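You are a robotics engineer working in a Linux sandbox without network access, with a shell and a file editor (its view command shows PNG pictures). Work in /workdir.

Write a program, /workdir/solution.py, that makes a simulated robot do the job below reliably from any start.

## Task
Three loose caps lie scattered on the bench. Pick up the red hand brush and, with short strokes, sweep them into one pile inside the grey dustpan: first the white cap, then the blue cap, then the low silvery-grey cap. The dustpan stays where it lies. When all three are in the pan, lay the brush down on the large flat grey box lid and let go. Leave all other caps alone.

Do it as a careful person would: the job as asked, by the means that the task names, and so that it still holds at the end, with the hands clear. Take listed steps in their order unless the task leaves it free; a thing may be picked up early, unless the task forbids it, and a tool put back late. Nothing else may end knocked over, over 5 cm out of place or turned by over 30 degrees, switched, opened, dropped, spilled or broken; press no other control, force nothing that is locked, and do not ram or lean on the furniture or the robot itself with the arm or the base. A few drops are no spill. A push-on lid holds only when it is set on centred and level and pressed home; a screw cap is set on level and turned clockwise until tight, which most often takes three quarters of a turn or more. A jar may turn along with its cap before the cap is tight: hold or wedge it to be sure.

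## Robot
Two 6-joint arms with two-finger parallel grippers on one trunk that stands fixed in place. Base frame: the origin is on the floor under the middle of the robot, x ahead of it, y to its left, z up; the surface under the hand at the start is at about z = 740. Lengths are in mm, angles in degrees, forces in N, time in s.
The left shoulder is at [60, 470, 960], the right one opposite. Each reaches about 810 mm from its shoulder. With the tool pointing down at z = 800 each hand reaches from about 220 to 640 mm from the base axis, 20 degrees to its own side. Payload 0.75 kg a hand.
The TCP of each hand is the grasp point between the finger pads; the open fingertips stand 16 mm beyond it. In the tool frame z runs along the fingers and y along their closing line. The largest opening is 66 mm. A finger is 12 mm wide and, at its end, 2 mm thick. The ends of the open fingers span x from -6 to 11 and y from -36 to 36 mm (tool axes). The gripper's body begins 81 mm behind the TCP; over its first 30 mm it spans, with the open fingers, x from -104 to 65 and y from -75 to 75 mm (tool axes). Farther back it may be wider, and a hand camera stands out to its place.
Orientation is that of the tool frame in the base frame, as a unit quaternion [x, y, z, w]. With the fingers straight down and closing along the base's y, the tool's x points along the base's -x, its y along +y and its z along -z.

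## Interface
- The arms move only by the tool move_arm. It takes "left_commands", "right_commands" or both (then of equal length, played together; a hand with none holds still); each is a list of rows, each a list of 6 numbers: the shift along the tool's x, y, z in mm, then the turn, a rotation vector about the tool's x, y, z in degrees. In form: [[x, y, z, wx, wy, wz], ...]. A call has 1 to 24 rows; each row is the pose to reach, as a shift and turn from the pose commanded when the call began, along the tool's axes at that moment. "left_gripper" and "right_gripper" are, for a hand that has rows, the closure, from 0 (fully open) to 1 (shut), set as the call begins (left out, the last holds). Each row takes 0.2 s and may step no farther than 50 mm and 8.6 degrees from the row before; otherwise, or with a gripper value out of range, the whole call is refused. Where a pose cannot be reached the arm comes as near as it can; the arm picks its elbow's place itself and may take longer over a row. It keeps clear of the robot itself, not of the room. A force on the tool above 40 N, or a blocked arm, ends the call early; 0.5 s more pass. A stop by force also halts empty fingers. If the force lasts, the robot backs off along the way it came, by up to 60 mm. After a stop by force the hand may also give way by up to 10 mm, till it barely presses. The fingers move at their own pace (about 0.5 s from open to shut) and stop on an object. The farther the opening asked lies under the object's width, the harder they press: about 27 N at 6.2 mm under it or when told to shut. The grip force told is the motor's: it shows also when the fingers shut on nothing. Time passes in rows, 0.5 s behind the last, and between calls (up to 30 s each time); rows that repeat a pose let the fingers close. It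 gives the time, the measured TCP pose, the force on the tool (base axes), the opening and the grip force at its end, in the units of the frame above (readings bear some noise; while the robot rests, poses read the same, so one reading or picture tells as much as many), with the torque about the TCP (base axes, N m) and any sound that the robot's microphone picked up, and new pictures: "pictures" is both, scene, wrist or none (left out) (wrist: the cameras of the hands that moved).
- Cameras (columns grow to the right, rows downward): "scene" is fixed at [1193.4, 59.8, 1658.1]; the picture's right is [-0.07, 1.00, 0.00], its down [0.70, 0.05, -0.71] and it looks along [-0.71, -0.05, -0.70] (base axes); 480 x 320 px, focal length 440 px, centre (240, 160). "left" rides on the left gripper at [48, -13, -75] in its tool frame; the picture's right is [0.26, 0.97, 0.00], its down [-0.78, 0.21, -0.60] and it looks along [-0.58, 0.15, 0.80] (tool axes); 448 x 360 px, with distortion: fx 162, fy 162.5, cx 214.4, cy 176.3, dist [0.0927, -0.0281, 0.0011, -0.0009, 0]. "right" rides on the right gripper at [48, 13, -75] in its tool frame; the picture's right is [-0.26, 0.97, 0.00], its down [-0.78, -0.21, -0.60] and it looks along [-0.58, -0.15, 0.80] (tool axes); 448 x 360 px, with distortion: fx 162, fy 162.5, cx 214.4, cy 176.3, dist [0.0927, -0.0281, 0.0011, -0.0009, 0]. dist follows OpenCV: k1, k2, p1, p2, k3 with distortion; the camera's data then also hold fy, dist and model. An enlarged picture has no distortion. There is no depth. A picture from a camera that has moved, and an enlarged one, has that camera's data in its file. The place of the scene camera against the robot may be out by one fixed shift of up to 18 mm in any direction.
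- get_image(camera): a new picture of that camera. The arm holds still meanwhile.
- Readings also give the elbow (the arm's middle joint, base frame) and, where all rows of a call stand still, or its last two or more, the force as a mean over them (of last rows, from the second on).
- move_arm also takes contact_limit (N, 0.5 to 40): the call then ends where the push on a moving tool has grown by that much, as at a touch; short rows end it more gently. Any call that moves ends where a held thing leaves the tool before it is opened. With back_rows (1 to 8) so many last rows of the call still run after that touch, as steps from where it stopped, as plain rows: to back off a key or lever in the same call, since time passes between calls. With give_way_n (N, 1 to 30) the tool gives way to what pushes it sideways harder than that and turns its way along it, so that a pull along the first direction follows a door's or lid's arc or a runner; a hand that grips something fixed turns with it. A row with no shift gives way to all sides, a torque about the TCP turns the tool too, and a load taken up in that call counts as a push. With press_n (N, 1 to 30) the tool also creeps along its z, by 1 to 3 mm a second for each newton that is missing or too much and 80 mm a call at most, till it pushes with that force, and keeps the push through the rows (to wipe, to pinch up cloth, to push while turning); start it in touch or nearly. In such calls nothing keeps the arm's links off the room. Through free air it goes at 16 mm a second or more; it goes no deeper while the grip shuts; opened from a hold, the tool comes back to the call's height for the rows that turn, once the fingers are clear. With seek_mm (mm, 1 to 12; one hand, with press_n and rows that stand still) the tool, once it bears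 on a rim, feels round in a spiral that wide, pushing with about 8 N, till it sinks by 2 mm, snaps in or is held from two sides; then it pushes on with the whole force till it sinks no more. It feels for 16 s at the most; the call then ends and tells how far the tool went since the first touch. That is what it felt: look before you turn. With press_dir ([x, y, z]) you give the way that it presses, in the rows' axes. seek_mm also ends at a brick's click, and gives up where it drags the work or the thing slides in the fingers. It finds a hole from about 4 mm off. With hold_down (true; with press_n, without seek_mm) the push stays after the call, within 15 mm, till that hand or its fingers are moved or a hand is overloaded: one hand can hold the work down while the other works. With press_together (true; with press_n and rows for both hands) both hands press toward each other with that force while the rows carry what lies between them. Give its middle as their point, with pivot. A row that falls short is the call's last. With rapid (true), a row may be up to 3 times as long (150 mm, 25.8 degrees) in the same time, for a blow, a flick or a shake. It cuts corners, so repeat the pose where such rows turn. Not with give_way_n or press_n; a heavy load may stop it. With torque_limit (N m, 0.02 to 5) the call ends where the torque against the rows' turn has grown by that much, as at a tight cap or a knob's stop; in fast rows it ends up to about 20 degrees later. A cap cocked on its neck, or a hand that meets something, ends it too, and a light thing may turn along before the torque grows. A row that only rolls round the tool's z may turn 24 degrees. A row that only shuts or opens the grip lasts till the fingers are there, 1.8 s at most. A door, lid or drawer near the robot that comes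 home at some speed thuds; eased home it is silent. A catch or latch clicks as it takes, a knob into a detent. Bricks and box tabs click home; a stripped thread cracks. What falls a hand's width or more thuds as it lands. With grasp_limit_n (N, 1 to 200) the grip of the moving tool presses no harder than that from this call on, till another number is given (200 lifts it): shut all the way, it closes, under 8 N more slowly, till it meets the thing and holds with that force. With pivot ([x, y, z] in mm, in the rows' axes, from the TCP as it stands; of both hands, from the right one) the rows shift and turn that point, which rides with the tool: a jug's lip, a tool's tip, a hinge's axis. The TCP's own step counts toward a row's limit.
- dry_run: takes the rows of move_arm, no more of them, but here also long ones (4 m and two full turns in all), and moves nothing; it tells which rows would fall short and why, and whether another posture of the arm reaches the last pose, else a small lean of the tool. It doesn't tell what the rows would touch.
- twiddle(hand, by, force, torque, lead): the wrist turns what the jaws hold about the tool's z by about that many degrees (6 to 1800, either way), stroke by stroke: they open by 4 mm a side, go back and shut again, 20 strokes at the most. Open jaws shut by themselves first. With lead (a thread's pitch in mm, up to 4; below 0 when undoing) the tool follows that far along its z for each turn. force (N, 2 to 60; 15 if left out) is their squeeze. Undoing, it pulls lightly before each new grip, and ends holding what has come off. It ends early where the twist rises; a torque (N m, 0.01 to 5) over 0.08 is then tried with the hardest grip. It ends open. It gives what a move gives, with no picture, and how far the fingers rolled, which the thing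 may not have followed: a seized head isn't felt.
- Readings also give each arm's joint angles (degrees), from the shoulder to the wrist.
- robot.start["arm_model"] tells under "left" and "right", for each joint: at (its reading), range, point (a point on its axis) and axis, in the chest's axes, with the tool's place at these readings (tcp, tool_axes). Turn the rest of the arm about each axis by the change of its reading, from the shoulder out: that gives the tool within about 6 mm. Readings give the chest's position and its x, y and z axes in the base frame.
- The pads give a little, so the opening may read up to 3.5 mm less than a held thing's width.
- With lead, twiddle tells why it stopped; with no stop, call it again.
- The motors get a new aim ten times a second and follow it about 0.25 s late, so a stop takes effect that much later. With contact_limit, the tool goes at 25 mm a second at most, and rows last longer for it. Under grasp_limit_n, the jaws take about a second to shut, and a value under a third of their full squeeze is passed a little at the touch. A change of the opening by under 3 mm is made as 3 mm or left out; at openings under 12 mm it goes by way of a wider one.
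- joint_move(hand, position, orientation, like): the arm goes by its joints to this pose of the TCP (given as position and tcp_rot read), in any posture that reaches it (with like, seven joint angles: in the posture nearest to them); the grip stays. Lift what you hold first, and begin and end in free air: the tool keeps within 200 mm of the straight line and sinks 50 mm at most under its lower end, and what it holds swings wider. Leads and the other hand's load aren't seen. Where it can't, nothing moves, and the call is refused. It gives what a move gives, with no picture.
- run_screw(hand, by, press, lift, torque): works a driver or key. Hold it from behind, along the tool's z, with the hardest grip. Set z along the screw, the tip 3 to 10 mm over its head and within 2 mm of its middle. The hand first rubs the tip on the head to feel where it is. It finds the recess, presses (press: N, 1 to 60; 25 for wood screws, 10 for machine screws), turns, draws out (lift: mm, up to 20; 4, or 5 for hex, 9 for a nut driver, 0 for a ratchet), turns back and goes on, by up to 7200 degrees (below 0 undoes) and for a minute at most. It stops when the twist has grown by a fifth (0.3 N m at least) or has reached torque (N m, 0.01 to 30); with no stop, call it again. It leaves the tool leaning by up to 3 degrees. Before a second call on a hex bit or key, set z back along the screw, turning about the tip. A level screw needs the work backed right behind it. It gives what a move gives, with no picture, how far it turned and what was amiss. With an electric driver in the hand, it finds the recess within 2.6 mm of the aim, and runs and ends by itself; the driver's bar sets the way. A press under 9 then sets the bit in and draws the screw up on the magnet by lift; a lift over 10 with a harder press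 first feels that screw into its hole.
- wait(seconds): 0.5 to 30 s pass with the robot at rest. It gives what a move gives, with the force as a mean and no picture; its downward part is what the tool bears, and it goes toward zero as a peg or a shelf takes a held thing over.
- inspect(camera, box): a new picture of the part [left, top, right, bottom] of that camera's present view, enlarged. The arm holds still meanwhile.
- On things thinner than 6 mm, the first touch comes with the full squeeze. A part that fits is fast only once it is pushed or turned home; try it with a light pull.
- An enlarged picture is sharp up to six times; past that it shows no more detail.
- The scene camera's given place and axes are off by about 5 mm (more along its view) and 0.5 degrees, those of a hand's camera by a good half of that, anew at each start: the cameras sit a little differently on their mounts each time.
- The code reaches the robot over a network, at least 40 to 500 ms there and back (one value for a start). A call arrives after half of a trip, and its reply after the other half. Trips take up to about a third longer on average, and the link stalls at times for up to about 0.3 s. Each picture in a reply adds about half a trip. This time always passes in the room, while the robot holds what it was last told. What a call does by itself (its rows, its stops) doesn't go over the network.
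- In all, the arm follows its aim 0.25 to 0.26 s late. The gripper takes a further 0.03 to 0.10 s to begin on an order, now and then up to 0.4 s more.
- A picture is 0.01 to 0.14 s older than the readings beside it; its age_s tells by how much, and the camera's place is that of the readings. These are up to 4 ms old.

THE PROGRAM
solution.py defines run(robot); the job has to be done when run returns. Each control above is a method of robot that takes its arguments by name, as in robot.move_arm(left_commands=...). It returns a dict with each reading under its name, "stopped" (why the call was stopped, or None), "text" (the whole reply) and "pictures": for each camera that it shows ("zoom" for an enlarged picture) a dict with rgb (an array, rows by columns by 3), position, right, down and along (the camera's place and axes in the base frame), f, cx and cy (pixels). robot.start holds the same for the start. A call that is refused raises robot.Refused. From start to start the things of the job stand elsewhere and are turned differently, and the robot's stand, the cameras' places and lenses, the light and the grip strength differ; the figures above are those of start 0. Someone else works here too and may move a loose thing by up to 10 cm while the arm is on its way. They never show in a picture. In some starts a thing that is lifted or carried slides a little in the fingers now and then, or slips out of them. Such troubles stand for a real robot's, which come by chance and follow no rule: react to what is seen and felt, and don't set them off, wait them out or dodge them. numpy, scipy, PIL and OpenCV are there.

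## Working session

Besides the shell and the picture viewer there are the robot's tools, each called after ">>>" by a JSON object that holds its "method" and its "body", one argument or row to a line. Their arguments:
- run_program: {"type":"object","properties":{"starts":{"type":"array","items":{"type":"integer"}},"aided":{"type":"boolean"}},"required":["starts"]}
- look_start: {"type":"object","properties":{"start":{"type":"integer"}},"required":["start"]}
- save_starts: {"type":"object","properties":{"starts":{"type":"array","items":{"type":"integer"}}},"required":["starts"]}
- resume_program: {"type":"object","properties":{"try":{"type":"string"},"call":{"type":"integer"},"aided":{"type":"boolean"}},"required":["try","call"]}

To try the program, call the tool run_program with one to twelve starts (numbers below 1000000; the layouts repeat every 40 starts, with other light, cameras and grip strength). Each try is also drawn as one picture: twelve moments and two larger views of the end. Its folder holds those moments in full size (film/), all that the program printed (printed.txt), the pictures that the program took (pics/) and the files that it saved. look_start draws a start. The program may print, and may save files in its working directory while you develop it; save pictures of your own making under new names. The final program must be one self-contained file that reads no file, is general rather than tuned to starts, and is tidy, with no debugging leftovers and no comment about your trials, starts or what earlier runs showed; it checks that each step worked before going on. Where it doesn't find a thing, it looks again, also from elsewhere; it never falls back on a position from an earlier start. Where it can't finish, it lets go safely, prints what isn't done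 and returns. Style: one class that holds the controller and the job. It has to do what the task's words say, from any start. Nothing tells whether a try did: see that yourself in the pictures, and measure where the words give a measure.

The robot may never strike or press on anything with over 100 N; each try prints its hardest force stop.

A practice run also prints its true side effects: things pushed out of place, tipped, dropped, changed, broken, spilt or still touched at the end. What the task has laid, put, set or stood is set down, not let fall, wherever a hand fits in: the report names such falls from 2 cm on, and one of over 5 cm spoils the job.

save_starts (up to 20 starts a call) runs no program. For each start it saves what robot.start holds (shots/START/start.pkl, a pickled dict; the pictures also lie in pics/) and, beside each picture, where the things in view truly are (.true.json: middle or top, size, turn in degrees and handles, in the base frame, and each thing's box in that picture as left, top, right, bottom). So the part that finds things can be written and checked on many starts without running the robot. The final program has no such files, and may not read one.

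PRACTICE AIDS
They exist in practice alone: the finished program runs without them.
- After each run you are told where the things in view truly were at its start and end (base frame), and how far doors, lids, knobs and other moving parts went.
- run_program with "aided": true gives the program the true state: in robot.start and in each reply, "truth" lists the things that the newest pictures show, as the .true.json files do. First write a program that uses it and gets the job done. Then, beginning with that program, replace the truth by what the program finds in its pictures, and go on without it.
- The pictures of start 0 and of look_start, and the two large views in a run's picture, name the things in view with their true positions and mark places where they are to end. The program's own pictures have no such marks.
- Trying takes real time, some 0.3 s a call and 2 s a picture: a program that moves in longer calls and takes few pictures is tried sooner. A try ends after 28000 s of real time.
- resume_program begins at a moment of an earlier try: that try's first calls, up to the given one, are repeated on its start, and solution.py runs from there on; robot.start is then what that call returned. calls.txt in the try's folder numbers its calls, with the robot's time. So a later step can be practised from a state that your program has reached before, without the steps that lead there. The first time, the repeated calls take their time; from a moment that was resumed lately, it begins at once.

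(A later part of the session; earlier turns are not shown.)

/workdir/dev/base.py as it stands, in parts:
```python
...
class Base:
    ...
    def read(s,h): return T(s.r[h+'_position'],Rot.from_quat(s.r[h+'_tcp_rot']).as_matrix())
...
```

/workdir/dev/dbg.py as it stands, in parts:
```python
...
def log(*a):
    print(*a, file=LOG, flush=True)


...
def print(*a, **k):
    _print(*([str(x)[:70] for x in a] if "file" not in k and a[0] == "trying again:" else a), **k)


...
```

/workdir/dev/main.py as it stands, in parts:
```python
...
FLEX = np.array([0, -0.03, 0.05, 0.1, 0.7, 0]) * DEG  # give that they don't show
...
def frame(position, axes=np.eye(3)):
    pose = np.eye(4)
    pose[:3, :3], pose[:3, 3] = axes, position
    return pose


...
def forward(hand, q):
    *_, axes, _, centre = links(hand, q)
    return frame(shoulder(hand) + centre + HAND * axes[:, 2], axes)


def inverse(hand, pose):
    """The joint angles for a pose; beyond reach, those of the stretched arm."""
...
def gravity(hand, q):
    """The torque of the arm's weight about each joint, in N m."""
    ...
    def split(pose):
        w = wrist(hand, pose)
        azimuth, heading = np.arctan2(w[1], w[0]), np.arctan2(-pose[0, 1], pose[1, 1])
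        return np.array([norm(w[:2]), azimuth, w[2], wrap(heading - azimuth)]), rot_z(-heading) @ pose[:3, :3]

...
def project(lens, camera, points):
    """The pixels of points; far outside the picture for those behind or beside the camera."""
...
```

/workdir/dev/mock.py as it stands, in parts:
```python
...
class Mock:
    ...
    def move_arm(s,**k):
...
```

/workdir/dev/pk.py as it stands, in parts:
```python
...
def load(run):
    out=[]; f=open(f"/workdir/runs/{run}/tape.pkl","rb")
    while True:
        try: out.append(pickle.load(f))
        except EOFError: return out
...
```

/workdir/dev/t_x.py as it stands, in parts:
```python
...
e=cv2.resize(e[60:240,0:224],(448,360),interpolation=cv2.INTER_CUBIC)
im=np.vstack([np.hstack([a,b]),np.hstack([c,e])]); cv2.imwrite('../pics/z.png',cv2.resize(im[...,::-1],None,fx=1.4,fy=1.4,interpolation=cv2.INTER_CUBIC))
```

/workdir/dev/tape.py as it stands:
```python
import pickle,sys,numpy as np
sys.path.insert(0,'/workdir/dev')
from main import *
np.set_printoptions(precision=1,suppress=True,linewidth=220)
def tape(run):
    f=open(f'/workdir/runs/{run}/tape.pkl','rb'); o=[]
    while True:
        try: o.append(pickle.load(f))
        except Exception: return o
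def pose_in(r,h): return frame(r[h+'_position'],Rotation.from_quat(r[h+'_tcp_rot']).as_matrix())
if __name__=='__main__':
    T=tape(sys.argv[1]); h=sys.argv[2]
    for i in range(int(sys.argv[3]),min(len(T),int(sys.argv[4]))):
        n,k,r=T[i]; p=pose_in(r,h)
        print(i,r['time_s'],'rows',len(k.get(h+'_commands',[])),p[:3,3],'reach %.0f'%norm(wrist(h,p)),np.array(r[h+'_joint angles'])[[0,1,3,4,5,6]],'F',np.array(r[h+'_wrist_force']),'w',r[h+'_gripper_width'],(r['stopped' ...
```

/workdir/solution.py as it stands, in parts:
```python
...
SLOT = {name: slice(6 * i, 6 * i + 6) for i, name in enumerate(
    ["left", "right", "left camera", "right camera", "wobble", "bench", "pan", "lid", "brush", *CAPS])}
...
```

View /workdir/pics/z.png

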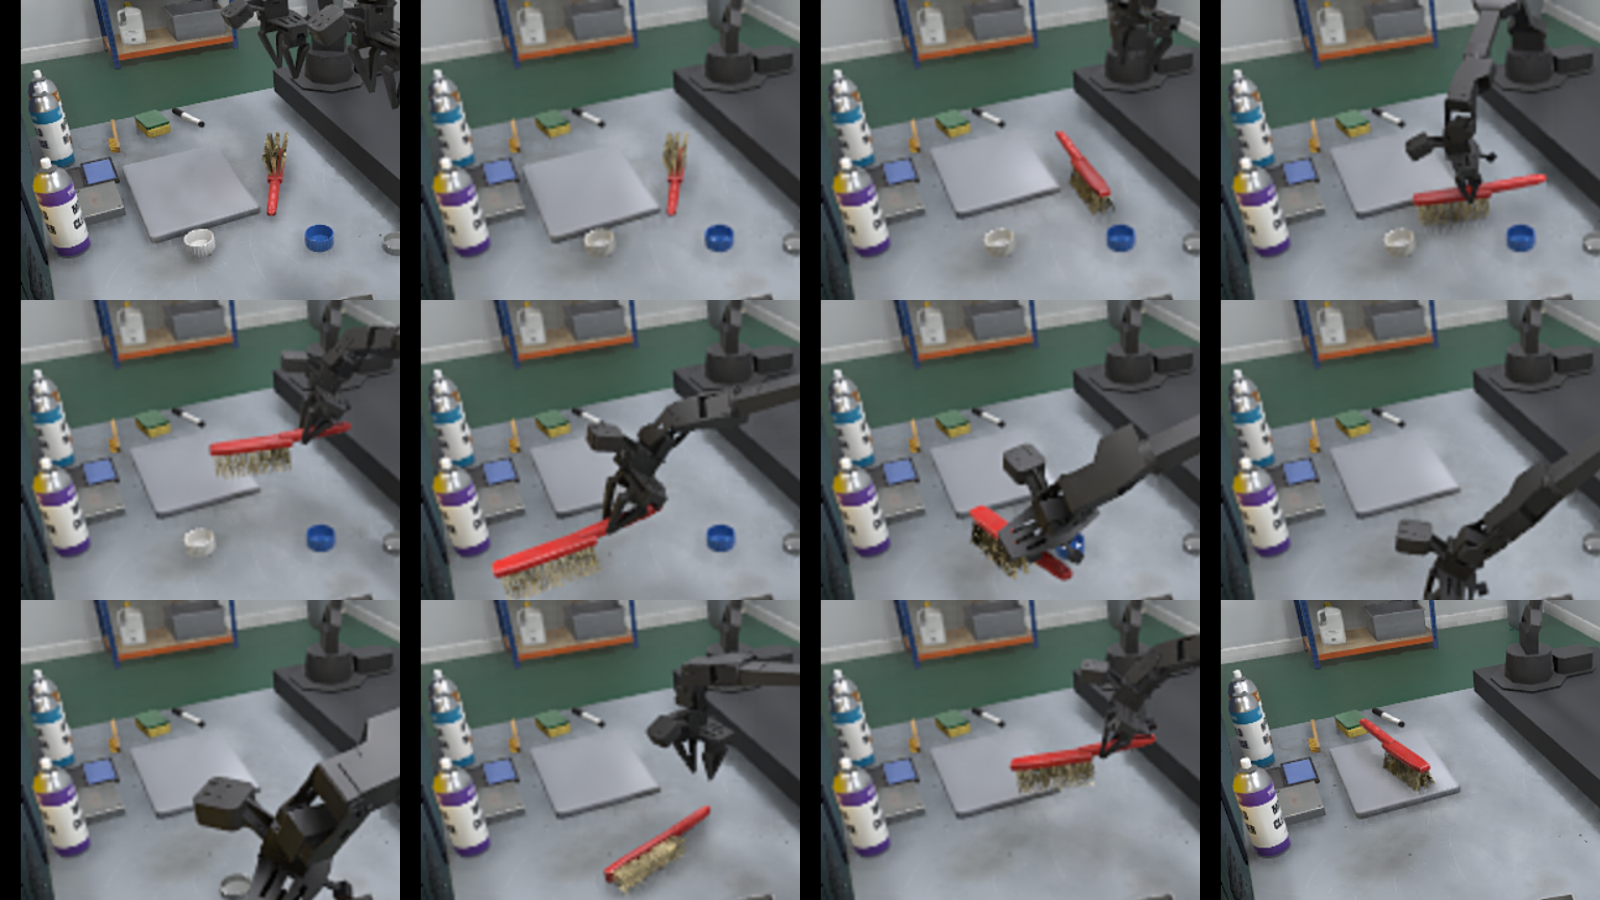

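```bash
cd /workdir/dev && python3 tape.py 084_start672 right 7 23 | cut -c1-170; python3 tape.py 083_start632 right 7 23 | cut -c1-170; sed -n 305,395p ../src/a_head.py; head -22 ../runs/083_start632/log.txt | cut -c1-120; ls ../runs/084_start672/pics | head -40
```

```text
7 19.2 rows 7 [ 331.8 -539.6 1101. ] reach 440 [-14.4 -14.7  97.9   0.1  96.5   5.5] F [11.  -1.9  6.2] w 66.0 
8 34.8 rows 0 [ 329.6 -540.6 1100.4] reach 439 [-14.7 -15.   98.3   0.   96.5   5.4] F [ 5.2 -0.7  0.6] w 66.0 
9 37.4 rows 10 [ 359.7 -243.2  972.3] reach 431 [ 37.8   5.1 100.6  -1.4  74.   56.4] F [-10.1  -8.3  -1.7] w 66.0 
10 41.4 rows 16 [ 383.  -106.3  862. ] reach 430 [ 46.4  22.4 100.9   7.9  37.6 160.4] F [-7.6 -9.9  2.5] w 44.0 
11 43.8 rows 8 [ 375.2 -109.8  756.7] reach 414 [ 46.8  34.6 105.   12.7  22.  154.9] F [ -8.1 -10.4   8.1] w 44.0 
12 46.8 rows 3 [ 372.8 -106.6  756.2] reach 415 [ 47.1  34.7 104.8  13.8  22.2 154.3] F [-7.6 -6.6  7.1] w 22.0 
13 50.5 rows 15 [ 340.8 -155.4 1060.4] reach 519 [ 48.8  12.5  73.6  -1.2  94.1 168. ] F [-10.9 -12.3 -10.7] w 22.0 
14 51.7 rows 3 [ 340.3 -155.6 1060.8] reach 519 [ 49.   12.7  73.3  -1.5  94.7 168.1] F [ 0.9 -1.5  1.1] w 21.6 
15 54.2 rows 9 [ 339.2  -67.1 1033.3] reach 443 [ 43.6   6.7  97.2  39.9  50.5 117.2] F [12.4 12.1 -0.8] w 21.6 
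16 59.2 rows 22 [ 334.6 -261.3  810.6] reach 286 [ 13.9  19.4 134.8  75.8  45.   41. ] F [ 3.1 -0.4  5.4] w 21.8 
17 60.1 rows 1 [ 334.6 -261.3  810.3] reach 286 [ 13.9  19.5 134.9  75.9  44.9  40.9] F [ 2.6 -1.1 -2.4] w 21.6 
18 61.6 rows 3 [ 334.6 -261.2  810.4] reach 286 [ 13.9  19.5 134.8  76.   45.   40.9] F [-1.2 -1.3 -2.4] w 26.4 
19 63.0 rows 3 [ 334.6 -261.   810.6] reach 287 [ 13.9  19.5 134.8  76.   45.   40.9] F [-1.  -0.9 -1.7] w 65.6 
20 64.7 rows 5 [ 337.4 -261.   857.4] reach 290 [ 13.9  10.4 134.1  67.6  47.5  53.3] F [ 0.   0.3 -9.2] w 65.6 
21 68.9 rows 17 [ 385.8 -217.9  972.2] reach 462 [38.4 11.7 91.8 -1.3 76.3 26.5] F [-10.   -9.4  -2.7] w 65.6 
22 71.2 rows 7 [ 259.7  -48.1 1053.4] reach 512 [ 71.5  13.5  75.7 -16.4  80.6  61. ] F [ -4.7 -15.1  -7. ] w 65.6 
7 18.8 rows 7 [ 329.6 -538.8 1100.6] reach 439 [-14.3 -15.1  98.4  -0.1  96.4   5.7] F [10.9 -1.9  5.4] w 66.0 
8 34.9 rows 0 [ 327.  -539.7 1100.1] reach 437 [-14.6 -15.4  98.7  -0.1  96.6   5.6] F [ 6.2 -2.   1.2] w 66.0 
9 37.4 rows 10 [ 360.5 -245.   974. ] reach 431 [ 37.6   5.  100.5  -1.5  74.3  56.4] F [-8.7 -8.  -2.5] w 66.0 
10 41.3 rows 16 [ 382.3 -105.9  862.6] reach 430 [ 46.4  22.3 101.    8.1  37.6 160.3] F [-8.2 -9.2  2.8] w 44.0 
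11 43.4 rows 8 [ 378.7 -107.2  756.4] reach 419 [ 46.8  35.1 103.8  12.3  22.6 155.7] F [-5.7 -6.7  7.3] w 44.0 
12 45.6 rows 3 [ 378.7 -105.   756.6] reach 419 [ 46.9  35.2 103.8  12.9  22.2 155. ] F [-1.5 -2.   5.2] w 21.8 
13 49.0 rows 14 [ 341.9 -155.  1063.6] reach 518 [ 48.9  12.2  73.5  -1.7  93.7 168.3] F [ -8.8 -11.4  -8.5] w 21.7 
14 50.1 rows 3 [ 340.6 -155.9 1064.1] reach 519 [ 49.   12.3  73.2  -1.7  94.4 168.3] F [-4.5 -4.8 -3.5] w 21.7 
15 52.5 rows 9 [ 338.8  -66.3 1037.9] reach 445 [ 43.8   6.4  96.8  39.6  50.7 118. ] F [11.  11.4  0.2] w 21.7 
16 57.6 rows 22 [ 334.7 -262.6  811.2] reach 286 [ 13.6  19.3 135.   75.9  45.   40.4] F [-0.2  1.3  4.1] w 21.7 
17 58.4 rows 1 [ 334.4 -262.8  810.3] reach 286 [ 13.6  19.4 135.   75.9  45.   40.3] F [ 2.2 -0.6 -3.7] w 21.7 
18 60.2 rows 3 [ 334.1 -262.9  810.2] reach 286 [ 13.6  19.4 135.   75.7  45.   40.7] F [-0.9  0.3 -0.9] w 26.6 
19 61.5 rows 3 [ 334.7 -262.6  810.5] reach 286 [ 13.6  19.4 135.   76.   45.   40. ] F [-1.9 -1.1  0.5] w 65.8 
20 63.1 rows 5 [ 337.2 -262.5  859.8] reach 289 [ 13.6   9.9 134.3  67.5  47.7  52.4] F [ -1.2  -0.2 -10.2] w 65.8 
21 66.8 rows 15 [ 362.3 -161.9  974. ] reach 480 [46.2 15.3 86.2 -1.5 78.2 49.9] F [ -9.7 -10.3  -4.2] w 65.8 
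22 69.0 rows 7 [ 242.1 -181.1  975.5] reach 317 [ 75.5 -12.3 128.2 -41.8  51.3  86.5] F [ 3.  10.9  0.6] w 65.8 
    def at(t):
        radius, azimuth, z, heading = a + t * (b - a)
        axes = rot_z(azimuth + heading) @ lean_a @ Rotation.from_rotvec(t * turn).as_matrix()
        return frame(shoulder(hand) + radius * way(azimuth) + [0, 0, z] + HAND * axes[:, 2], axes)

    (a, lean_a), (b, lean_b) = split(start), split(end)
    turn = turn_between(lean_a, lean_b)
    coarse = [at(t) for t in np.linspace(0, 1, 7)]
    pace = max(max(norm(q[:3, 3] - p[:3, 3]) / 42, norm(turn_between(p, q)) / DEG / 7.3)
               for p, q in zip(coarse, coarse[1:]))
    count = max(1, int(np.ceil(6 * pace)))
    return [at(t) for t in np.arange(1, count + 1) / count]


# The tool's pose in the brush's frame as each hand sweeps: the left holds the handle, the right the head.
GRIP = {"left": tool([GRIP_ALONG, 0, GRIP_HEIGHT], 0, GRIP_TILT), "right": tool([20, 0, 54], 0, 28 * DEG)}
# Grips on the head by which the right hand can carry the brush, the plainest first.
HEAD_GRIPS = [tool([along, 0, 54], turn * DEG, tilt * DEG, roll * DEG) for tilt, along, roll, turn in
              sorted(product((0, 15, -15, 30, -30), (30, 48, 12), (0, 10, -10), (0, 180)),
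                     key=lambda o: abs(o[0] - 5) / 15 + abs(o[1] - 30) / 12 + abs(o[2]) / 4 + o[3] / 900)]


def pinch(along, z, facing, tilt, roll=0.0):
    """The tool's pose when its fingertips hold the handle here; facing -1 puts the camera on the head's side."""
    axes = rot_x(roll) @ tool([0, 0, 0], np.pi * (facing < 0), facing * tilt)[:3, :3]
    return frame([along, 0, z] - 7 * axes[:, 2], axes)


def rolling(along, side, facing, tilt):
    """Tool poses, over the footprint of a brush on this side, that roll it onto its back.

    The hand takes the square handle over its corners, so that it leans first one way, then the other.
    """
    return [shifted(pinch(along, 22, facing, tilt, side * (a - 135 * DEG)), [0, side * 17 * np.cos(a), 0])
            for a in np.linspace(94, 162, 15) * DEG]


def eased(hand, grip):
    """The grip as the fingers shut or open: the left hand tips forward, to keep its camera off the handle."""
    return tipped(grip, 7 * DEG * (hand == "left"))


def body_points(grip, opening):
    """Upright discs (x, y, lowest z, radius), in the brush's frame, that cover the brush and the hand."""
    brush = [(x, 0, z, r) for x in (-8, 20, 48, 75, 100, 124) for z, r in ((0, 16), (50, 19))]
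    brush += [(x, 0, 52, 12) for x in (-45, -75, -105, -132)] + [(131, 0, 64, 15)]
    hand = [(0, opening / 2 + 8, 16, 8), (58, 25, -72, 14), (30, 72, -81, 10)]
    return np.array(brush + [(*apply(grip, (x, side * y, z)), r) for x, y, z, r in hand for side in (1, -1)])


def brush_at_cap(direction, hold, height):
    """The brush's pose as it pushes a cap of this height that lies on the bench at x = y = 0."""
    side, along, pitch, roll = hold
    heading = direction - side * np.pi / 2
    behind, z = CAP_RADIUS + 12 + height * np.tan(max(0, -roll)), 12 * abs(np.sin(roll))
    if along == DIPPED:
        behind, z = 0, max(1, height - 5 - 37 * np.tan(pitch))
    tip = (TUFT_TIP - along) * way(heading) - behind * way(direction) + [0, 0, BENCH + z]
    return frame(tip, rot_z(heading) @ rot_x(side * roll) @ rot_y(pitch)) @ frame([-TUFT_TIP, 0, 0])


def cell_offsets(vectors):
    return np.rint(vectors[..., :2] / CELL).astype(int) @ [CELLS[1], 1]


def cells_at(points):
    return cell_offsets(np.clip(points[..., :2] - CORNER, 0, CELL * (np.array(CELLS) - 1)))


def level_at(z):
    """The index of the map of free room that holds for a point at this height, with a margin."""
    return np.maximum(np.searchsorted(LEVELS, z - BENCH - 5, "right") - 1, 0)


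def crowding(room):
    """The price of passing something this close."""
    return np.where(room < 2, np.inf, 2.5 * (np.maximum(0, 26 - room) / 18) ** 2)


def free_mask(hand, holding, shape, middle):
    """The part of a hand camera's picture that its own fingers and the brush don't hide."""
    if holding:
        corners = [(-240, -5), (5, -5), (-42, 95), (-42, 122), (-240, 130)]
    else:
        corners = [(-240, -5), (240, -5), (240, 212), (55, 143), (40, 160), (55, 260), (-85, 260), (-45, 140),
                   (-45, 113), (-240, 113)]
    polygon = np.array([(middle + SIDE[hand] * column, row) for column, row in corners], np.int32)
    mask = cv2.fillPoly(np.zeros(shape, np.uint8), [polygon], 1)
    mask[:2], mask[:, :2], mask[:, -2:] = 0, 0, 0
    return mask

[7 19s] search_brush True brush[ 344 -182]/-118/r180/z70
[7 19s] survey 
   brush[ 344 -182]/-118/r180/z70
   pan[610 346]/164
   lid[ 538 -241]/90
   bench[201 550]/-0
   white[573 -27]
   blue[359  71]
   grey[238 154]
   offs [-0.1 -0.2 -0.2  1.6  0.5  0.5 -0.6  0.1  0.   1.5  0.2 -4.2]
[9 37s] look right {'pan': None, 'bench': None, 'lid': True}
[9 37s] check_brush right True brush[ 345 -181]/-118/r180/z70
[21 67s] look right {'pan': None, 'bench': None, 'lid': True}
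[22 69s] look right {'pan': None, 'bench': None, 'lid': True}
[22 69s] search_brush True brush[ 337 -174]/90/r0/z-0
[22 69s] find_brush brush[ 337 -174]/90/r0/z-0
[23 76s] look right {'pan': None, 'bench': None, 'lid': True}
[23 76s] check_brush right True brush[ 337 -174]/90/r0/z-1
[27 84s] take right w 35.8 seat 0/0
[39 103s] put brush[ 340 -140]/-90/r0/z0
[41 110s] look left {'pan': None, 'bench': None, 'lid': True}
[41 110s] check_brush left True brush[ 340 -147]/-91/r0/z-1
000_left.json
000_left.png
000_right.json
000_right.png
000_scene.json
000_scene.png
001_left.json
001_left.png
001_right.json
001_right.png
002_left.json
002_left.png
002_right.json
002_right.png
003_left.json
003_left.png
003_right.json
003_right.png
005_left.json
005_left.png
005_right.json
005_right.png
006_left.json
006_left.png
006_right.json
006_right.png
008_left.json
008_left.png
008_right.json
008_right.png
009_left.json
009_left.png
009_right.json
009_right.png
013_right.json
013_right.png
025_right.json
025_right.png
030_right.json
030_right.png
```

```bash
cd /workdir && ls runs/084_start672; python3 - <<'E'
import re,glob,numpy as np
for f in sorted(glob.glob('runs/0[5-8]*/log.txt')):
    L=open(f).read()
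    m=re.findall(r'lid\[\s*(-?\d+)\s+(-?\d+)\]/(-?\d+)',L)
    if len(m)>1:
        a,b=np.array(m[0],float),np.array(m[-1],float)
        s=int(f.split('start')[1].split('/')[0])
        br=re.findall(r'brush\[.*?\]/-?\d+/r-?\d+',L)[0]
        if np.hypot(*(a-b)[:2])>12 or s%40==32: print(f[5:-8],s%40,a,b,b-a,br)
E
cat runs/084_start672/calls.txt | sed -n 8,24p | cut -c1-200
```

```text
calls.txt
film
film.png
log.txt
pics
printed.txt
solution.py
tape.pkl
051_start232 32 [ 539. -240.   90.] [ 539. -240.   90.] [0. 0. 0.] brush[ 345 -181]/-117/r180
063_start312 32 [ 535. -237.   90.] [ 536. -239.   90.] [ 1. -2.  0.] brush[ 340 -177]/-117/r180
077_start512 32 [ 537. -241.   90.] [ 537. -241.   90.] [0. 0. 0.] brush[ 342 -181]/-118/r180
081_start552 32 [ 539. -241.   90.] [ 539. -242.   90.] [ 0. -1.  0.] brush[ 345 -181]/-118/r180
082_start592 32 [ 539. -240.   90.] [ 539. -240.   90.] [0. 0. 0.] brush[ 344 -182]/-118/r180
083_start632 32 [ 538. -241.   90.] [ 540. -272.   88.] [  2. -31.  -2.] brush[ 344 -182]/-118/r180
084_start672 32 [ 538. -241.   90.] [ 507. -319.   89.] [-31. -78.  -1.] brush[ 343 -181]/-118/r180
8 34.8 s move_arm
9 37.4 s move_arm
10 41.4 s move_arm
11 43.8 s move_arm
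12 46.8 s move_arm
13 50.5 s move_arm
14 51.7 s move_arm
15 54.2 s move_arm
16 59.2 s move_arm
17 60.1 s move_arm
18 61.6 s move_arm
19 63.0 s move_arm
20 64.7 s move_arm
21 68.9 s move_arm
22 71.2 s move_arm
23 78.4 s move_arm
24 82.0 s move_arm
```

```bash
cd /workdir/dev && python3 tape.py 082_start592 right 9 23 | cut -c1-170; python3 tape.py 081_start552 right 9 23 | cut -c1-170;  diff ../runs/082_start592/solution.py ../runs/083_start632/solution.py; python3 - <<'E'
from tape import *
for run in ['084_start672','083_start632']:
    T=tape(run)
    for i in list(range(7,60)):
        r=T[i][2]
        if 'state' in r: print(run,i,r['time_s'],r['state'][SLOT['lid']][:2].round(), list(r.get('pictures',{}))) if r.get('pictures') else None
E
```

```text
9 44.7 rows 10 [ 359.1 -243.2  972.2] reach 430 [ 38.1   5.  100.8  -1.8  73.8  57. ] F [-9.  -6.9 -1.3] w 65.9 
10 48.8 rows 16 [ 383.  -103.6  864.9] reach 432 [ 46.7  22.4 100.4   7.7  38.  160.7] F [-7.2 -8.9  2.3] w 44.0 
11 51.1 rows 8 [ 378.  -106.2  756.3] reach 419 [ 46.8  35.2 103.8  12.9  22.6 155.2] F [-1.9 -2.2  5.8] w 44.0 
12 54.0 rows 3 [ 376.6 -104.3  756.3] reach 419 [ 47.   35.2 103.8  13.2  22.4 154.5] F [-2.7 -1.8  5.6] w 21.9 
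13 57.7 rows 15 [ 339.6 -153.  1061.4] reach 519 [ 49.3  12.5  73.5  -1.5  93.9 168.6] F [ -7.5 -10.6  -9.5] w 22.1 
14 59.0 rows 3 [ 339.1 -153.5 1063.1] reach 520 [ 49.4  12.7  72.9  -1.7  94.7 168.7] F [ -9.8 -12.2  -9.9] w 21.4 
15 61.6 rows 9 [ 339.4  -67.3 1036.7] reach 444 [ 43.6   6.5  96.9  39.9  50.9 117.1] F [12.2 12.8  0.4] w 21.4 
16 66.8 rows 22 [ 335.9 -262.6  812.7] reach 287 [ 13.5  19.1 134.7  75.4  45.3  40.9] F [2.6 2.  4.3] w 21.8 
17 67.7 rows 1 [ 335.5 -263.   812. ] reach 287 [ 13.5  19.2 134.8  75.3  45.3  41.2] F [-0.2  0.7 -5.3] w 21.4 
18 70.1 rows 3 [ 335.  -263.2  811.7] reach 287 [ 13.5  19.2 134.8  75.1  45.3  41.1] F [-0.4 -1.3 -1.3] w 26.6 
19 71.6 rows 3 [ 335.3 -263.   811.9] reach 287 [ 13.5  19.2 134.7  75.2  45.3  40.8] F [-1.4 -0.2  1.4] w 65.4 
20 73.3 rows 5 [ 338.2 -263.2  860.2] reach 290 [ 13.5   9.9 134.   66.9  47.9  53.3] F [-0.4 -0.2 -8.6] w 65.4 
21 77.2 rows 15 [ 363.2 -161.6  973.6] reach 481 [46.  15.4 86.2 -1.  78.  49.3] F [-10.   -9.8  -3.6] w 65.4 
22 79.7 rows 7 [ 238.5 -181.1  974.7] reach 315 [ 76.1 -12.5 128.5 -41.7  51.5  86.9] F [ 2.2 11.7  0.4] w 65.4 
9 47.0 rows 10 [ 361.6 -244.   975.2] reach 434 [37.6  5.3 99.9 -1.4 74.7 56.3] F [-9.1 -8.5 -1.2] w 66.0 
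10 51.2 rows 16 [ 381.9 -105.4  862.2] reach 430 [ 46.6  22.4 100.8   8.   37.8 160.6] F [ -8.  -10.1   2.3] w 44.0 
11 53.7 rows 8 [ 377.6 -104.4  757.6] reach 418 [ 47.   35.  104.   13.3  22.1 154.4] F [1.  0.9 4.1] w 44.0 
12 56.6 rows 3 [ 377.8 -105.1  757.1] reach 418 [ 47.   35.  104.   12.8  22.  155.2] F [-1.  -2.3  5.8] w 22.0 
13 60.4 rows 15 [ 342.7 -154.3 1061.2] reach 520 [ 49.   12.9  73.   -1.8  94.3 169. ] F [ -8.2 -10.8  -9.5] w 22.0 
14 61.8 rows 3 [ 341.4 -154.  1061.3] reach 520 [ 49.2  12.9  72.9  -2.   94.5 169. ] F [-4.4 -6.9 -6.2] w 21.6 
15 64.4 rows 9 [ 338.8  -68.1 1032.9] reach 442 [ 43.6   6.6  97.4  39.8  50.5 117.5] F [12.  12.9 -1. ] w 21.6 
16 70.3 rows 23 [ 333.2 -263.6  810.1] reach 285 [ 13.5  19.3 135.   75.1  45.   41.2] F [-3.4  1.7  4.1] w 21.6 
17 71.2 rows 1 [ 333.1 -263.6  810.1] reach 286 [ 13.5  19.3 135.   75.1  45.   41.4] F [-1.1  0.3 -2.5] w 21.6 
18 73.0 rows 3 [ 333.2 -263.5  810.2] reach 286 [ 13.5  19.3 135.   75.1  45.1  41.4] F [-0.9 -0.5 -2. ] w 26.4 
19 74.5 rows 3 [ 333.3 -263.6  810.2] reach 286 [ 13.5  19.3 134.9  75.   45.1  41.4] F [-1.6  0.4 -1.3] w 65.6 
20 76.3 rows 5 [ 335.8 -263.4  860.4] reach 290 [ 13.5   9.8 134.   66.1  48.3  54.5] F [ 0.7  1.  -9.5] w 65.6 
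21 80.3 rows 15 [ 360.2 -160.1  971.7] reach 479 [46.5 15.3 86.6 -1.4 77.7 50.1] F [ -9.3 -10.5  -4.4] w 65.6 
22 82.9 rows 7 [ 239.7 -182.   972.4] reach 314 [ 75.8 -12.4 128.9 -41.7  51.   86.8] F [ 2.9 10.7  0.3] w 65.6 
262c262
< def unloading(hand, start):
---
> def unloading(hand, start, rise):
268,269c268,271
<     pitch = max(0, 75 - path[-1][2, 3] + start[2, 3]) / 3.8 * DEG
<     aside = wrap(np.arctan2(-axes[0, 1], axes[1, 1]) - np.arctan2(w[1], w[0]))
---
>     pitch = max(0, rise - path[-1][2, 3] + start[2, 3]) / 3.8 * DEG
>     heading = np.arctan2(-axes[0, 1], axes[1, 1])
>     aside = wrap(heading - np.arctan2(w[1], w[0]))
>     goal = np.copysign(80 * DEG, aside + heading)  # away from the machine ahead, unless that is much farther
271c273
<     turns += [rot_z(part) @ turns[-1] for part in np.linspace(0, np.copysign(80 * DEG, aside) - aside, 11)[1:]]
---
>     turns += [rot_z(part) @ turns[-1] for part in np.linspace(0, goal - aside, 11)[1:]]
638c640,641
<         first = unloading(hand, start) if heavy and norm(wrist(hand, start)) < ELBOW_REACH + 14 else []
---
>         rise = min(75, self.aloft(hand, start)[2, 3] - start[2, 3] - 25)
>         first = unloading(hand, start, rise) if heavy and norm(wrist(hand, start)) < ELBOW_REACH + 14 else []
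1236c1239
<             by_elbow = (outward & (door > 45)) * np.minimum(0.5 * (ELBOW_REACH + 4 - np.hypot(radius, wz)), 8)
---
>             by_elbow = (outward & (door > 52)) * np.minimum(0.5 * (ELBOW_REACH + 4 - np.hypot(radius, wz)), 8)
084_start672 7 19.2 [0. 0.] ['right', 'left']
084_start672 9 37.4 [ 538. -241.] ['right']
084_start672 17 60.1 [ 537. -241.] ['right']
084_start672 21 68.9 [ 537. -241.] ['right']
084_start672 22 71.2 [ 505. -317.] ['right']
084_start672 23 78.4 [ 505. -318.] ['right']
084_start672 34 99.0 [ 506. -317.] ['right']
084_start672 36 102.0 [ 506. -317.] ['right']
084_start672 39 114.2 [ 506. -317.] ['left']
084_start672 46 129.3 [ 506. -318.] ['left']
084_start672 47 132.1 [ 506. -318.] ['left']
084_start672 48 136.8 [ 506. -318.] ['left']
084_start672 49 140.2 [ 506. -318.] ['left']
084_start672 50 145.3 [ 507. -318.] ['left']
084_start672 52 151.6 [ 507. -318.] ['left']
084_start672 53 154.5 [ 507. -318.] ['left']
084_start672 55 161.4 [ 507. -318.] ['left']
084_start672 56 164.6 [ 507. -318.] ['left']
084_start672 58 171.9 [ 507. -318.] ['left']
084_start672 59 175.2 [ 507. -318.] ['left']
083_start632 7 18.8 [0. 0.] ['right', 'left']
083_start632 9 37.4 [ 538. -241.] ['right']
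083_start632 17 58.4 [ 538. -241.] ['right']
083_start632 21 66.8 [ 538. -241.] ['right']
083_start632 22 69.0 [ 538. -241.] ['right']
083_start632 23 75.6 [ 538. -270.] ['right']
083_start632 36 98.8 [ 538. -270.] ['right']
083_start632 38 101.3 [ 538. -270.] ['right']
083_start632 41 110.3 [ 538. -270.] ['left']
083_start632 47 120.7 [ 538. -269.] ['left']
083_start632 48 124.8 [ 538. -269.] ['left']
083_start632 49 128.1 [ 538. -268.] ['left']
083_start632 50 132.3 [ 539. -268.] ['left']
083_start632 51 139.9 [ 539. -268.] ['left']
083_start632 53 146.4 [ 539. -268.] ['left']
083_start632 54 151.0 [ 539. -268.] ['left']
083_start632 56 157.7 [ 539. -268.] ['left']
083_start632 57 161.1 [ 539. -268.] ['left']
083_start632 59 168.0 [ 539. -268.] ['left']
```

```bash
cd /workdir/dev && cat pk.py; python3 - <<'E'
from tape import *
out=[]
for run,idx in (('084_start672',(17,21,22,23)),('083_start632',(17,21,22,23))):
    T=tape(run); row=[]
    for i in idx:
        r=T[i][2]; p=r['pictures']['right']; im=np.ascontiguousarray(np.array(p['rgb'])[...,::-1])
        cam=frame(p['position'],np.array([p['right'],p['down'],p['along']]).T)
        lens=Record(dist=p['dist'],focal=np.array([p['f'],p['fy']]),centre=np.array([p['cx'],p['cy']]))
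        pts=np.array([(421,-399,758),(659,-399,758),(659,-81,758),(421,-81,758),(421,-399,758)],float)
        pts=np.vstack([np.linspace(a,b,20) for a,b in zip(pts,pts[1:])])
        q=inverse('right',pose_in(r,'right')); tr=forward('right',q+r['state'][6:12]+FLEX*gravity('right',q))
        cam=tr@np.linalg.inv(pose_in(r,'right'))@cam
        for u in project(lens,cam,pts): cv2.circle(im,tuple(int(v) for v in u),1,(0,255,0),-1)
        cv2.putText(im,f"{run[-3:]} call {i} {r['time_s']}",(5,350),0,0.5,(0,255,255),1)
        row.append(im)
    out.append(np.hstack(row))
cv2.imwrite('../pics/z.png',np.vstack(out))
E
```

```text
import sys, pickle, numpy as np
from PIL import Image, ImageDraw
def load(run):
    out=[]; f=open(f"/workdir/runs/{run}/tape.pkl","rb")
    while True:
        try: out.append(pickle.load(f))
        except EOFError: return out
if __name__=="__main__":
    t=load(sys.argv[1]); idx=[int(a) for a in sys.argv[2:]]
    ims=[]
    for i in idx:
        for k,p in (t[i][2].get("pictures") or {}).items():
            im=Image.fromarray(p["rgb"]).resize((448,360)); ImageDraw.Draw(im).text((4,345),f"{i} {k}",fill="yellow"); ims.append(im)
    cols=min(3,len(ims)); out=Image.new("RGB",(448*cols,360*((len(ims)+cols-1)//cols)))
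    for i,im in enumerate(ims): out.paste(im,(448*(i%cols),360*(i//cols)))
    out.save("/workdir/pics/z.png"); print(len(ims))
```

View /workdir/pics/z.png

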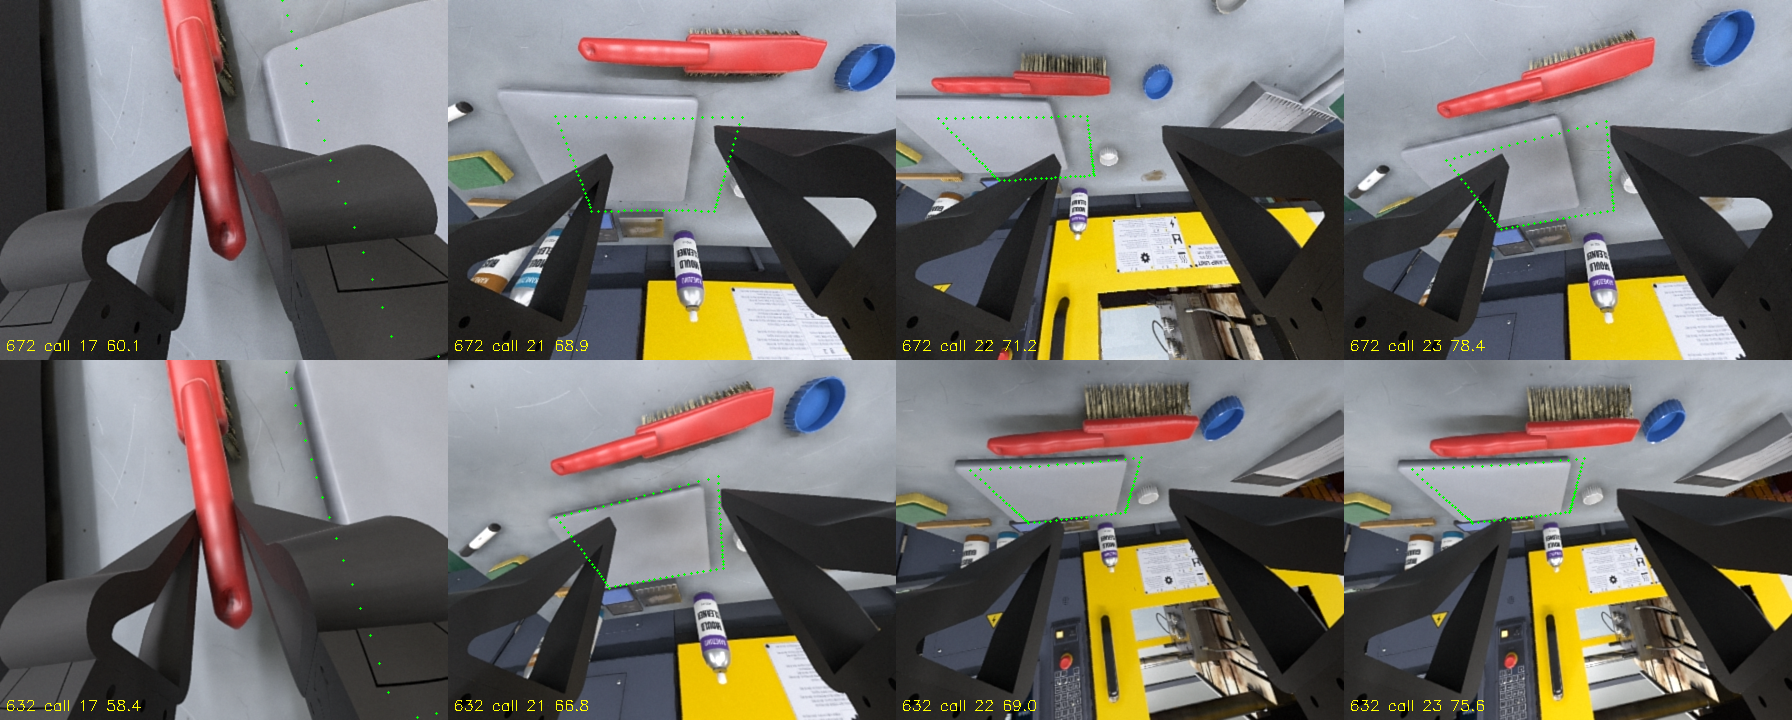

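```bash
cd /workdir && cat > solution.py <<'E'
import pickle, numpy as np
def run(robot):
    f=open('/workdir/runs/084_start672/tape.pkl','rb'); T=[]
    for _ in range(20): T.append(pickle.load(f))
    def show(tag):
        r=robot.get_image(camera='scene')
        print(tag,[ (t.get('name'),np.round(t.get('middle')).tolist()) for t in r['truth'] if 'lid' in str(t.get('name')) or 'brush' in str(t.get('name'))])
    show('9')
    for i in range(10,18):
        getattr(robot,T[i][0])(**T[i][1]); show(i)
E
cd dev; python3 -c "
from tape import *
T=tape('084_start672'); print([(t[0],list(t[1])) for t in T[9:13]])"; ls ../shots | head -3; ls ../shots/0/pics 2>/dev/null | head; python3 -c "
import json,glob
print(str(json.load(open(glob.glob('/workdir/shots/*/pics/*scene.true.json')[0])))[:400])"
```

```text
[('move_arm', ['right_commands', 'pictures']), ('move_arm', ['right_gripper', 'right_commands']), ('move_arm', ['right_commands']), ('move_arm', ['grasp_limit_n', 'right_gripper', 'right_commands'])]
0
1
10
000_left.json
000_left.png
000_left.true.json
000_right.json
000_right.png
000_right.true.json
000_scene.json
000_scene.png
000_scene.true.json
{'time_s': 0.0, 'things': [{'name': 'hand brush', 'centre': [240.0, -185.0, 779.0], 'size': [284.0, 36.0, 78.0], 'yaw': -80.0, 'tilt': 0, 'foot_top_z': [740.0, 818.0], 'handles': [[226.0, -102.0, 803.0]], 'box': [173, 112, 225, 168]}, {'name': 'ribbed cap', 'centre': [566.0, -104.0, 753.0], 'size': [58.0, 58.0, 26.0], 'yaw': 4.0, 'tilt': 0, 'foot_top_z': [740.0, 766.0], 'box': [271, 178, 287, 196]
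```

```bash
cd /workdir && sed -i "s/t.get('middle')/t.get('centre')/; s/for t in r\['truth'\] if/for t in (r['truth']['things'] if isinstance(r['truth'],dict) else r['truth']) if/" solution.py && cat solution.py | sed -n 5,7p
```

```text
    def show(tag):
        r=robot.get_image(camera='scene')
        print(tag,[ (t.get('name'),np.round(t.get('centre')).tolist()) for t in (r['truth']['things'] if isinstance(r['truth'],dict) else r['truth']) if 'lid' in str(t.get('name')) or 'brush' in str(t.get('name'))])
```

>>> {"method": "resume_program", "body": {
  "try": "084_start672",
  "call": 9,
  "aided": true
}}

```text
start 672: the program ran to its end; ended at 62 s after 17 calls; force stops 0; side effects: box lid was pushed out of place; hand brush is still touched; picture: runs/085_start672/film.png
truly, at the start (base frame, mm): hand brush middle [350.0, -178.0, 770.0], turned -116.0 degrees; ribbed cap middle [575.0, -25.0, 753.0], turned -38.0 degrees; dustpan middle [442.0, 395.0, 772.0], turned -16.0 degrees; ribbed cap middle [359.0, 72.0, 753.0], turned -126.0 degrees; short-shot cap middle [229.0, 154.0, 748.0], turned -159.0 degrees; packing box lid middle [540.0, -240.0, 749.0], turned -90.0 degrees
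truly, at the end (base frame, mm): hand brush middle [339.0, -173.0, 779.0], turned 89.0 degrees; ribbed cap middle [575.0, -25.0, 753.0], turned -38.0 degrees; dustpan middle [442.0, 395.0, 772.0], turned -16.0 degrees; ribbed cap middle [359.0, 72.0, 753.0], turned -125.0 degrees; short-shot cap middle [229.0, 154.0, 748.0], turned -159.0 degrees; packing box lid middle [509.0, -317.0, 749.0], turned -91.0 degrees; marker pen middle [440.0, -600.0, 749.0], turned -70.0 degrees; sponge middle [540.0, -590.0, 756.0]; spare wear plate middle [730.0, -270.0, 751.0], turned -90.0 degrees; ink pad middle [745.0, -405.0, 748.0], turned -90.0 degrees; brass mould brush middle [648.0, -584.0, 749.0], turned -95.0 degrees
truly, parts that move: mould release spray button slides from 0 (shut) to 3 (open) mm: -0 at the start, -0 to -0 on the way, -0 at the end; mould cleaner spray button slides from 0 (shut) to 3 (open) mm: -0 at the start, -0 to -0 on the way, -0 at the end
9 [('hand brush', [350.0, -178.0, 770.0]), ('packing box lid', [540.0, -240.0, 749.0])]
10 [('hand brush', [350.0, -178.0, 770.0]), ('packing box lid', [540.0, -240.0, 749.0])]
11 [('hand brush', [350.0, -178.0, 770.0]), ('packing box lid', [509.0, -317.0, 749.0])]
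12 [('hand brush', [347.0, -176.0, 771.0]), ('packing box lid', [509.0, -317.0, 749.0])]
13 [('hand brush', [322.0, -194.0, 978.0]), ('packing box lid', [509.0, -317.0, 749.0])]
14 [('hand brush', [327.0, -185.0, 973.0]), ('packing box lid', [509.0, -317.0, 749.0])]
15 [('hand brush', [341.0, -31.0, 947.0]), ('packing box lid', [509.0, -317.0, 749.0])]
16 [('hand brush', [339.0, -173.0, 779.0]), ('packing box lid', [509.0, -317.0, 749.0]), ('brass mould brush', [648.0, -584.0, 749.0])]
17 [('hand brush', [339.0, -173.0, 779.0]), ('packing box lid', [509.0, -317.0, 749.0]), ('brass mould brush', [648.0, -584.0, 749.0])]
```

```bash
cd /workdir && cat > solution.py <<'E'
import pickle, numpy as np
def run(robot):
    f=open('/workdir/runs/084_start672/tape.pkl','rb'); T=[]
    for _ in range(20): T.append(pickle.load(f))
    rows=np.array(T[11][1]['right_commands']); last=np.zeros(6)
    for row in rows:
        m=robot.move_arm(right_commands=[(row-last).tolist()]); last=row
        r=robot.get_image(camera='scene')
        print(m['right_position'],[np.round(t.get('centre')).tolist() for t in (r['truth']['things'] if isinstance(r['truth'],dict) else r['truth']) if 'lid' in str(t.get('name'))])
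E
```

```text
(no output)
```

>>> {"method": "resume_program", "body": {
  "try": "084_start672",
  "call": 10,
  "aided": true
}}

```text
start 672: the program ran to its end; ended at 50 s after 16 calls; force stops 0; side effects: none; picture: runs/086_start672/film.png
truly, at the start (base frame, mm): hand brush middle [350.0, -178.0, 770.0], turned -116.0 degrees; ribbed cap middle [575.0, -25.0, 753.0], turned -38.0 degrees; dustpan middle [442.0, 395.0, 772.0], turned -16.0 degrees; ribbed cap middle [359.0, 72.0, 753.0], turned -126.0 degrees; short-shot cap middle [229.0, 154.0, 748.0], turned -159.0 degrees; packing box lid middle [540.0, -240.0, 749.0], turned -90.0 degrees
truly, at the end (base frame, mm): hand brush middle [350.0, -178.0, 770.0], turned -116.0 degrees; ribbed cap middle [575.0, -25.0, 753.0], turned -38.0 degrees; dustpan middle [442.0, 395.0, 772.0], turned -16.0 degrees; ribbed cap middle [359.0, 72.0, 753.0], turned -126.0 degrees; short-shot cap middle [229.0, 154.0, 748.0], turned -159.0 degrees; packing box lid middle [509.0, -317.0, 749.0], turned -91.0 degrees; spare wear plate middle [730.0, -270.0, 751.0], turned -90.0 degrees; mould cleaner spray can middle [800.0, -145.0, 829.0], turned 175.0 degrees
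truly, parts that move: mould cleaner spray button slides from 0 (shut) to 3 (open) mm: -0 at the start, -0 to -0 on the way, -0 at the end
[382.8, -105.9, 861.1] [[540.0, -240.0, 749.0]]
[381.3, -107.6, 855.7] [[540.0, -240.0, 749.0]]
[379.1, -106.4, 826.0] [[540.0, -240.0, 749.0]]
[378.4, -105.7, 799.5] [[529.0, -267.0, 749.0]]
[378.0, -105.7, 779.7] [[509.0, -317.0, 749.0]]
[377.4, -106.2, 765.2] [[509.0, -317.0, 749.0]]
[376.3, -107.1, 756.2] [[509.0, -317.0, 749.0]]
[376.4, -107.1, 756.2] [[509.0, -317.0, 749.0]]
```

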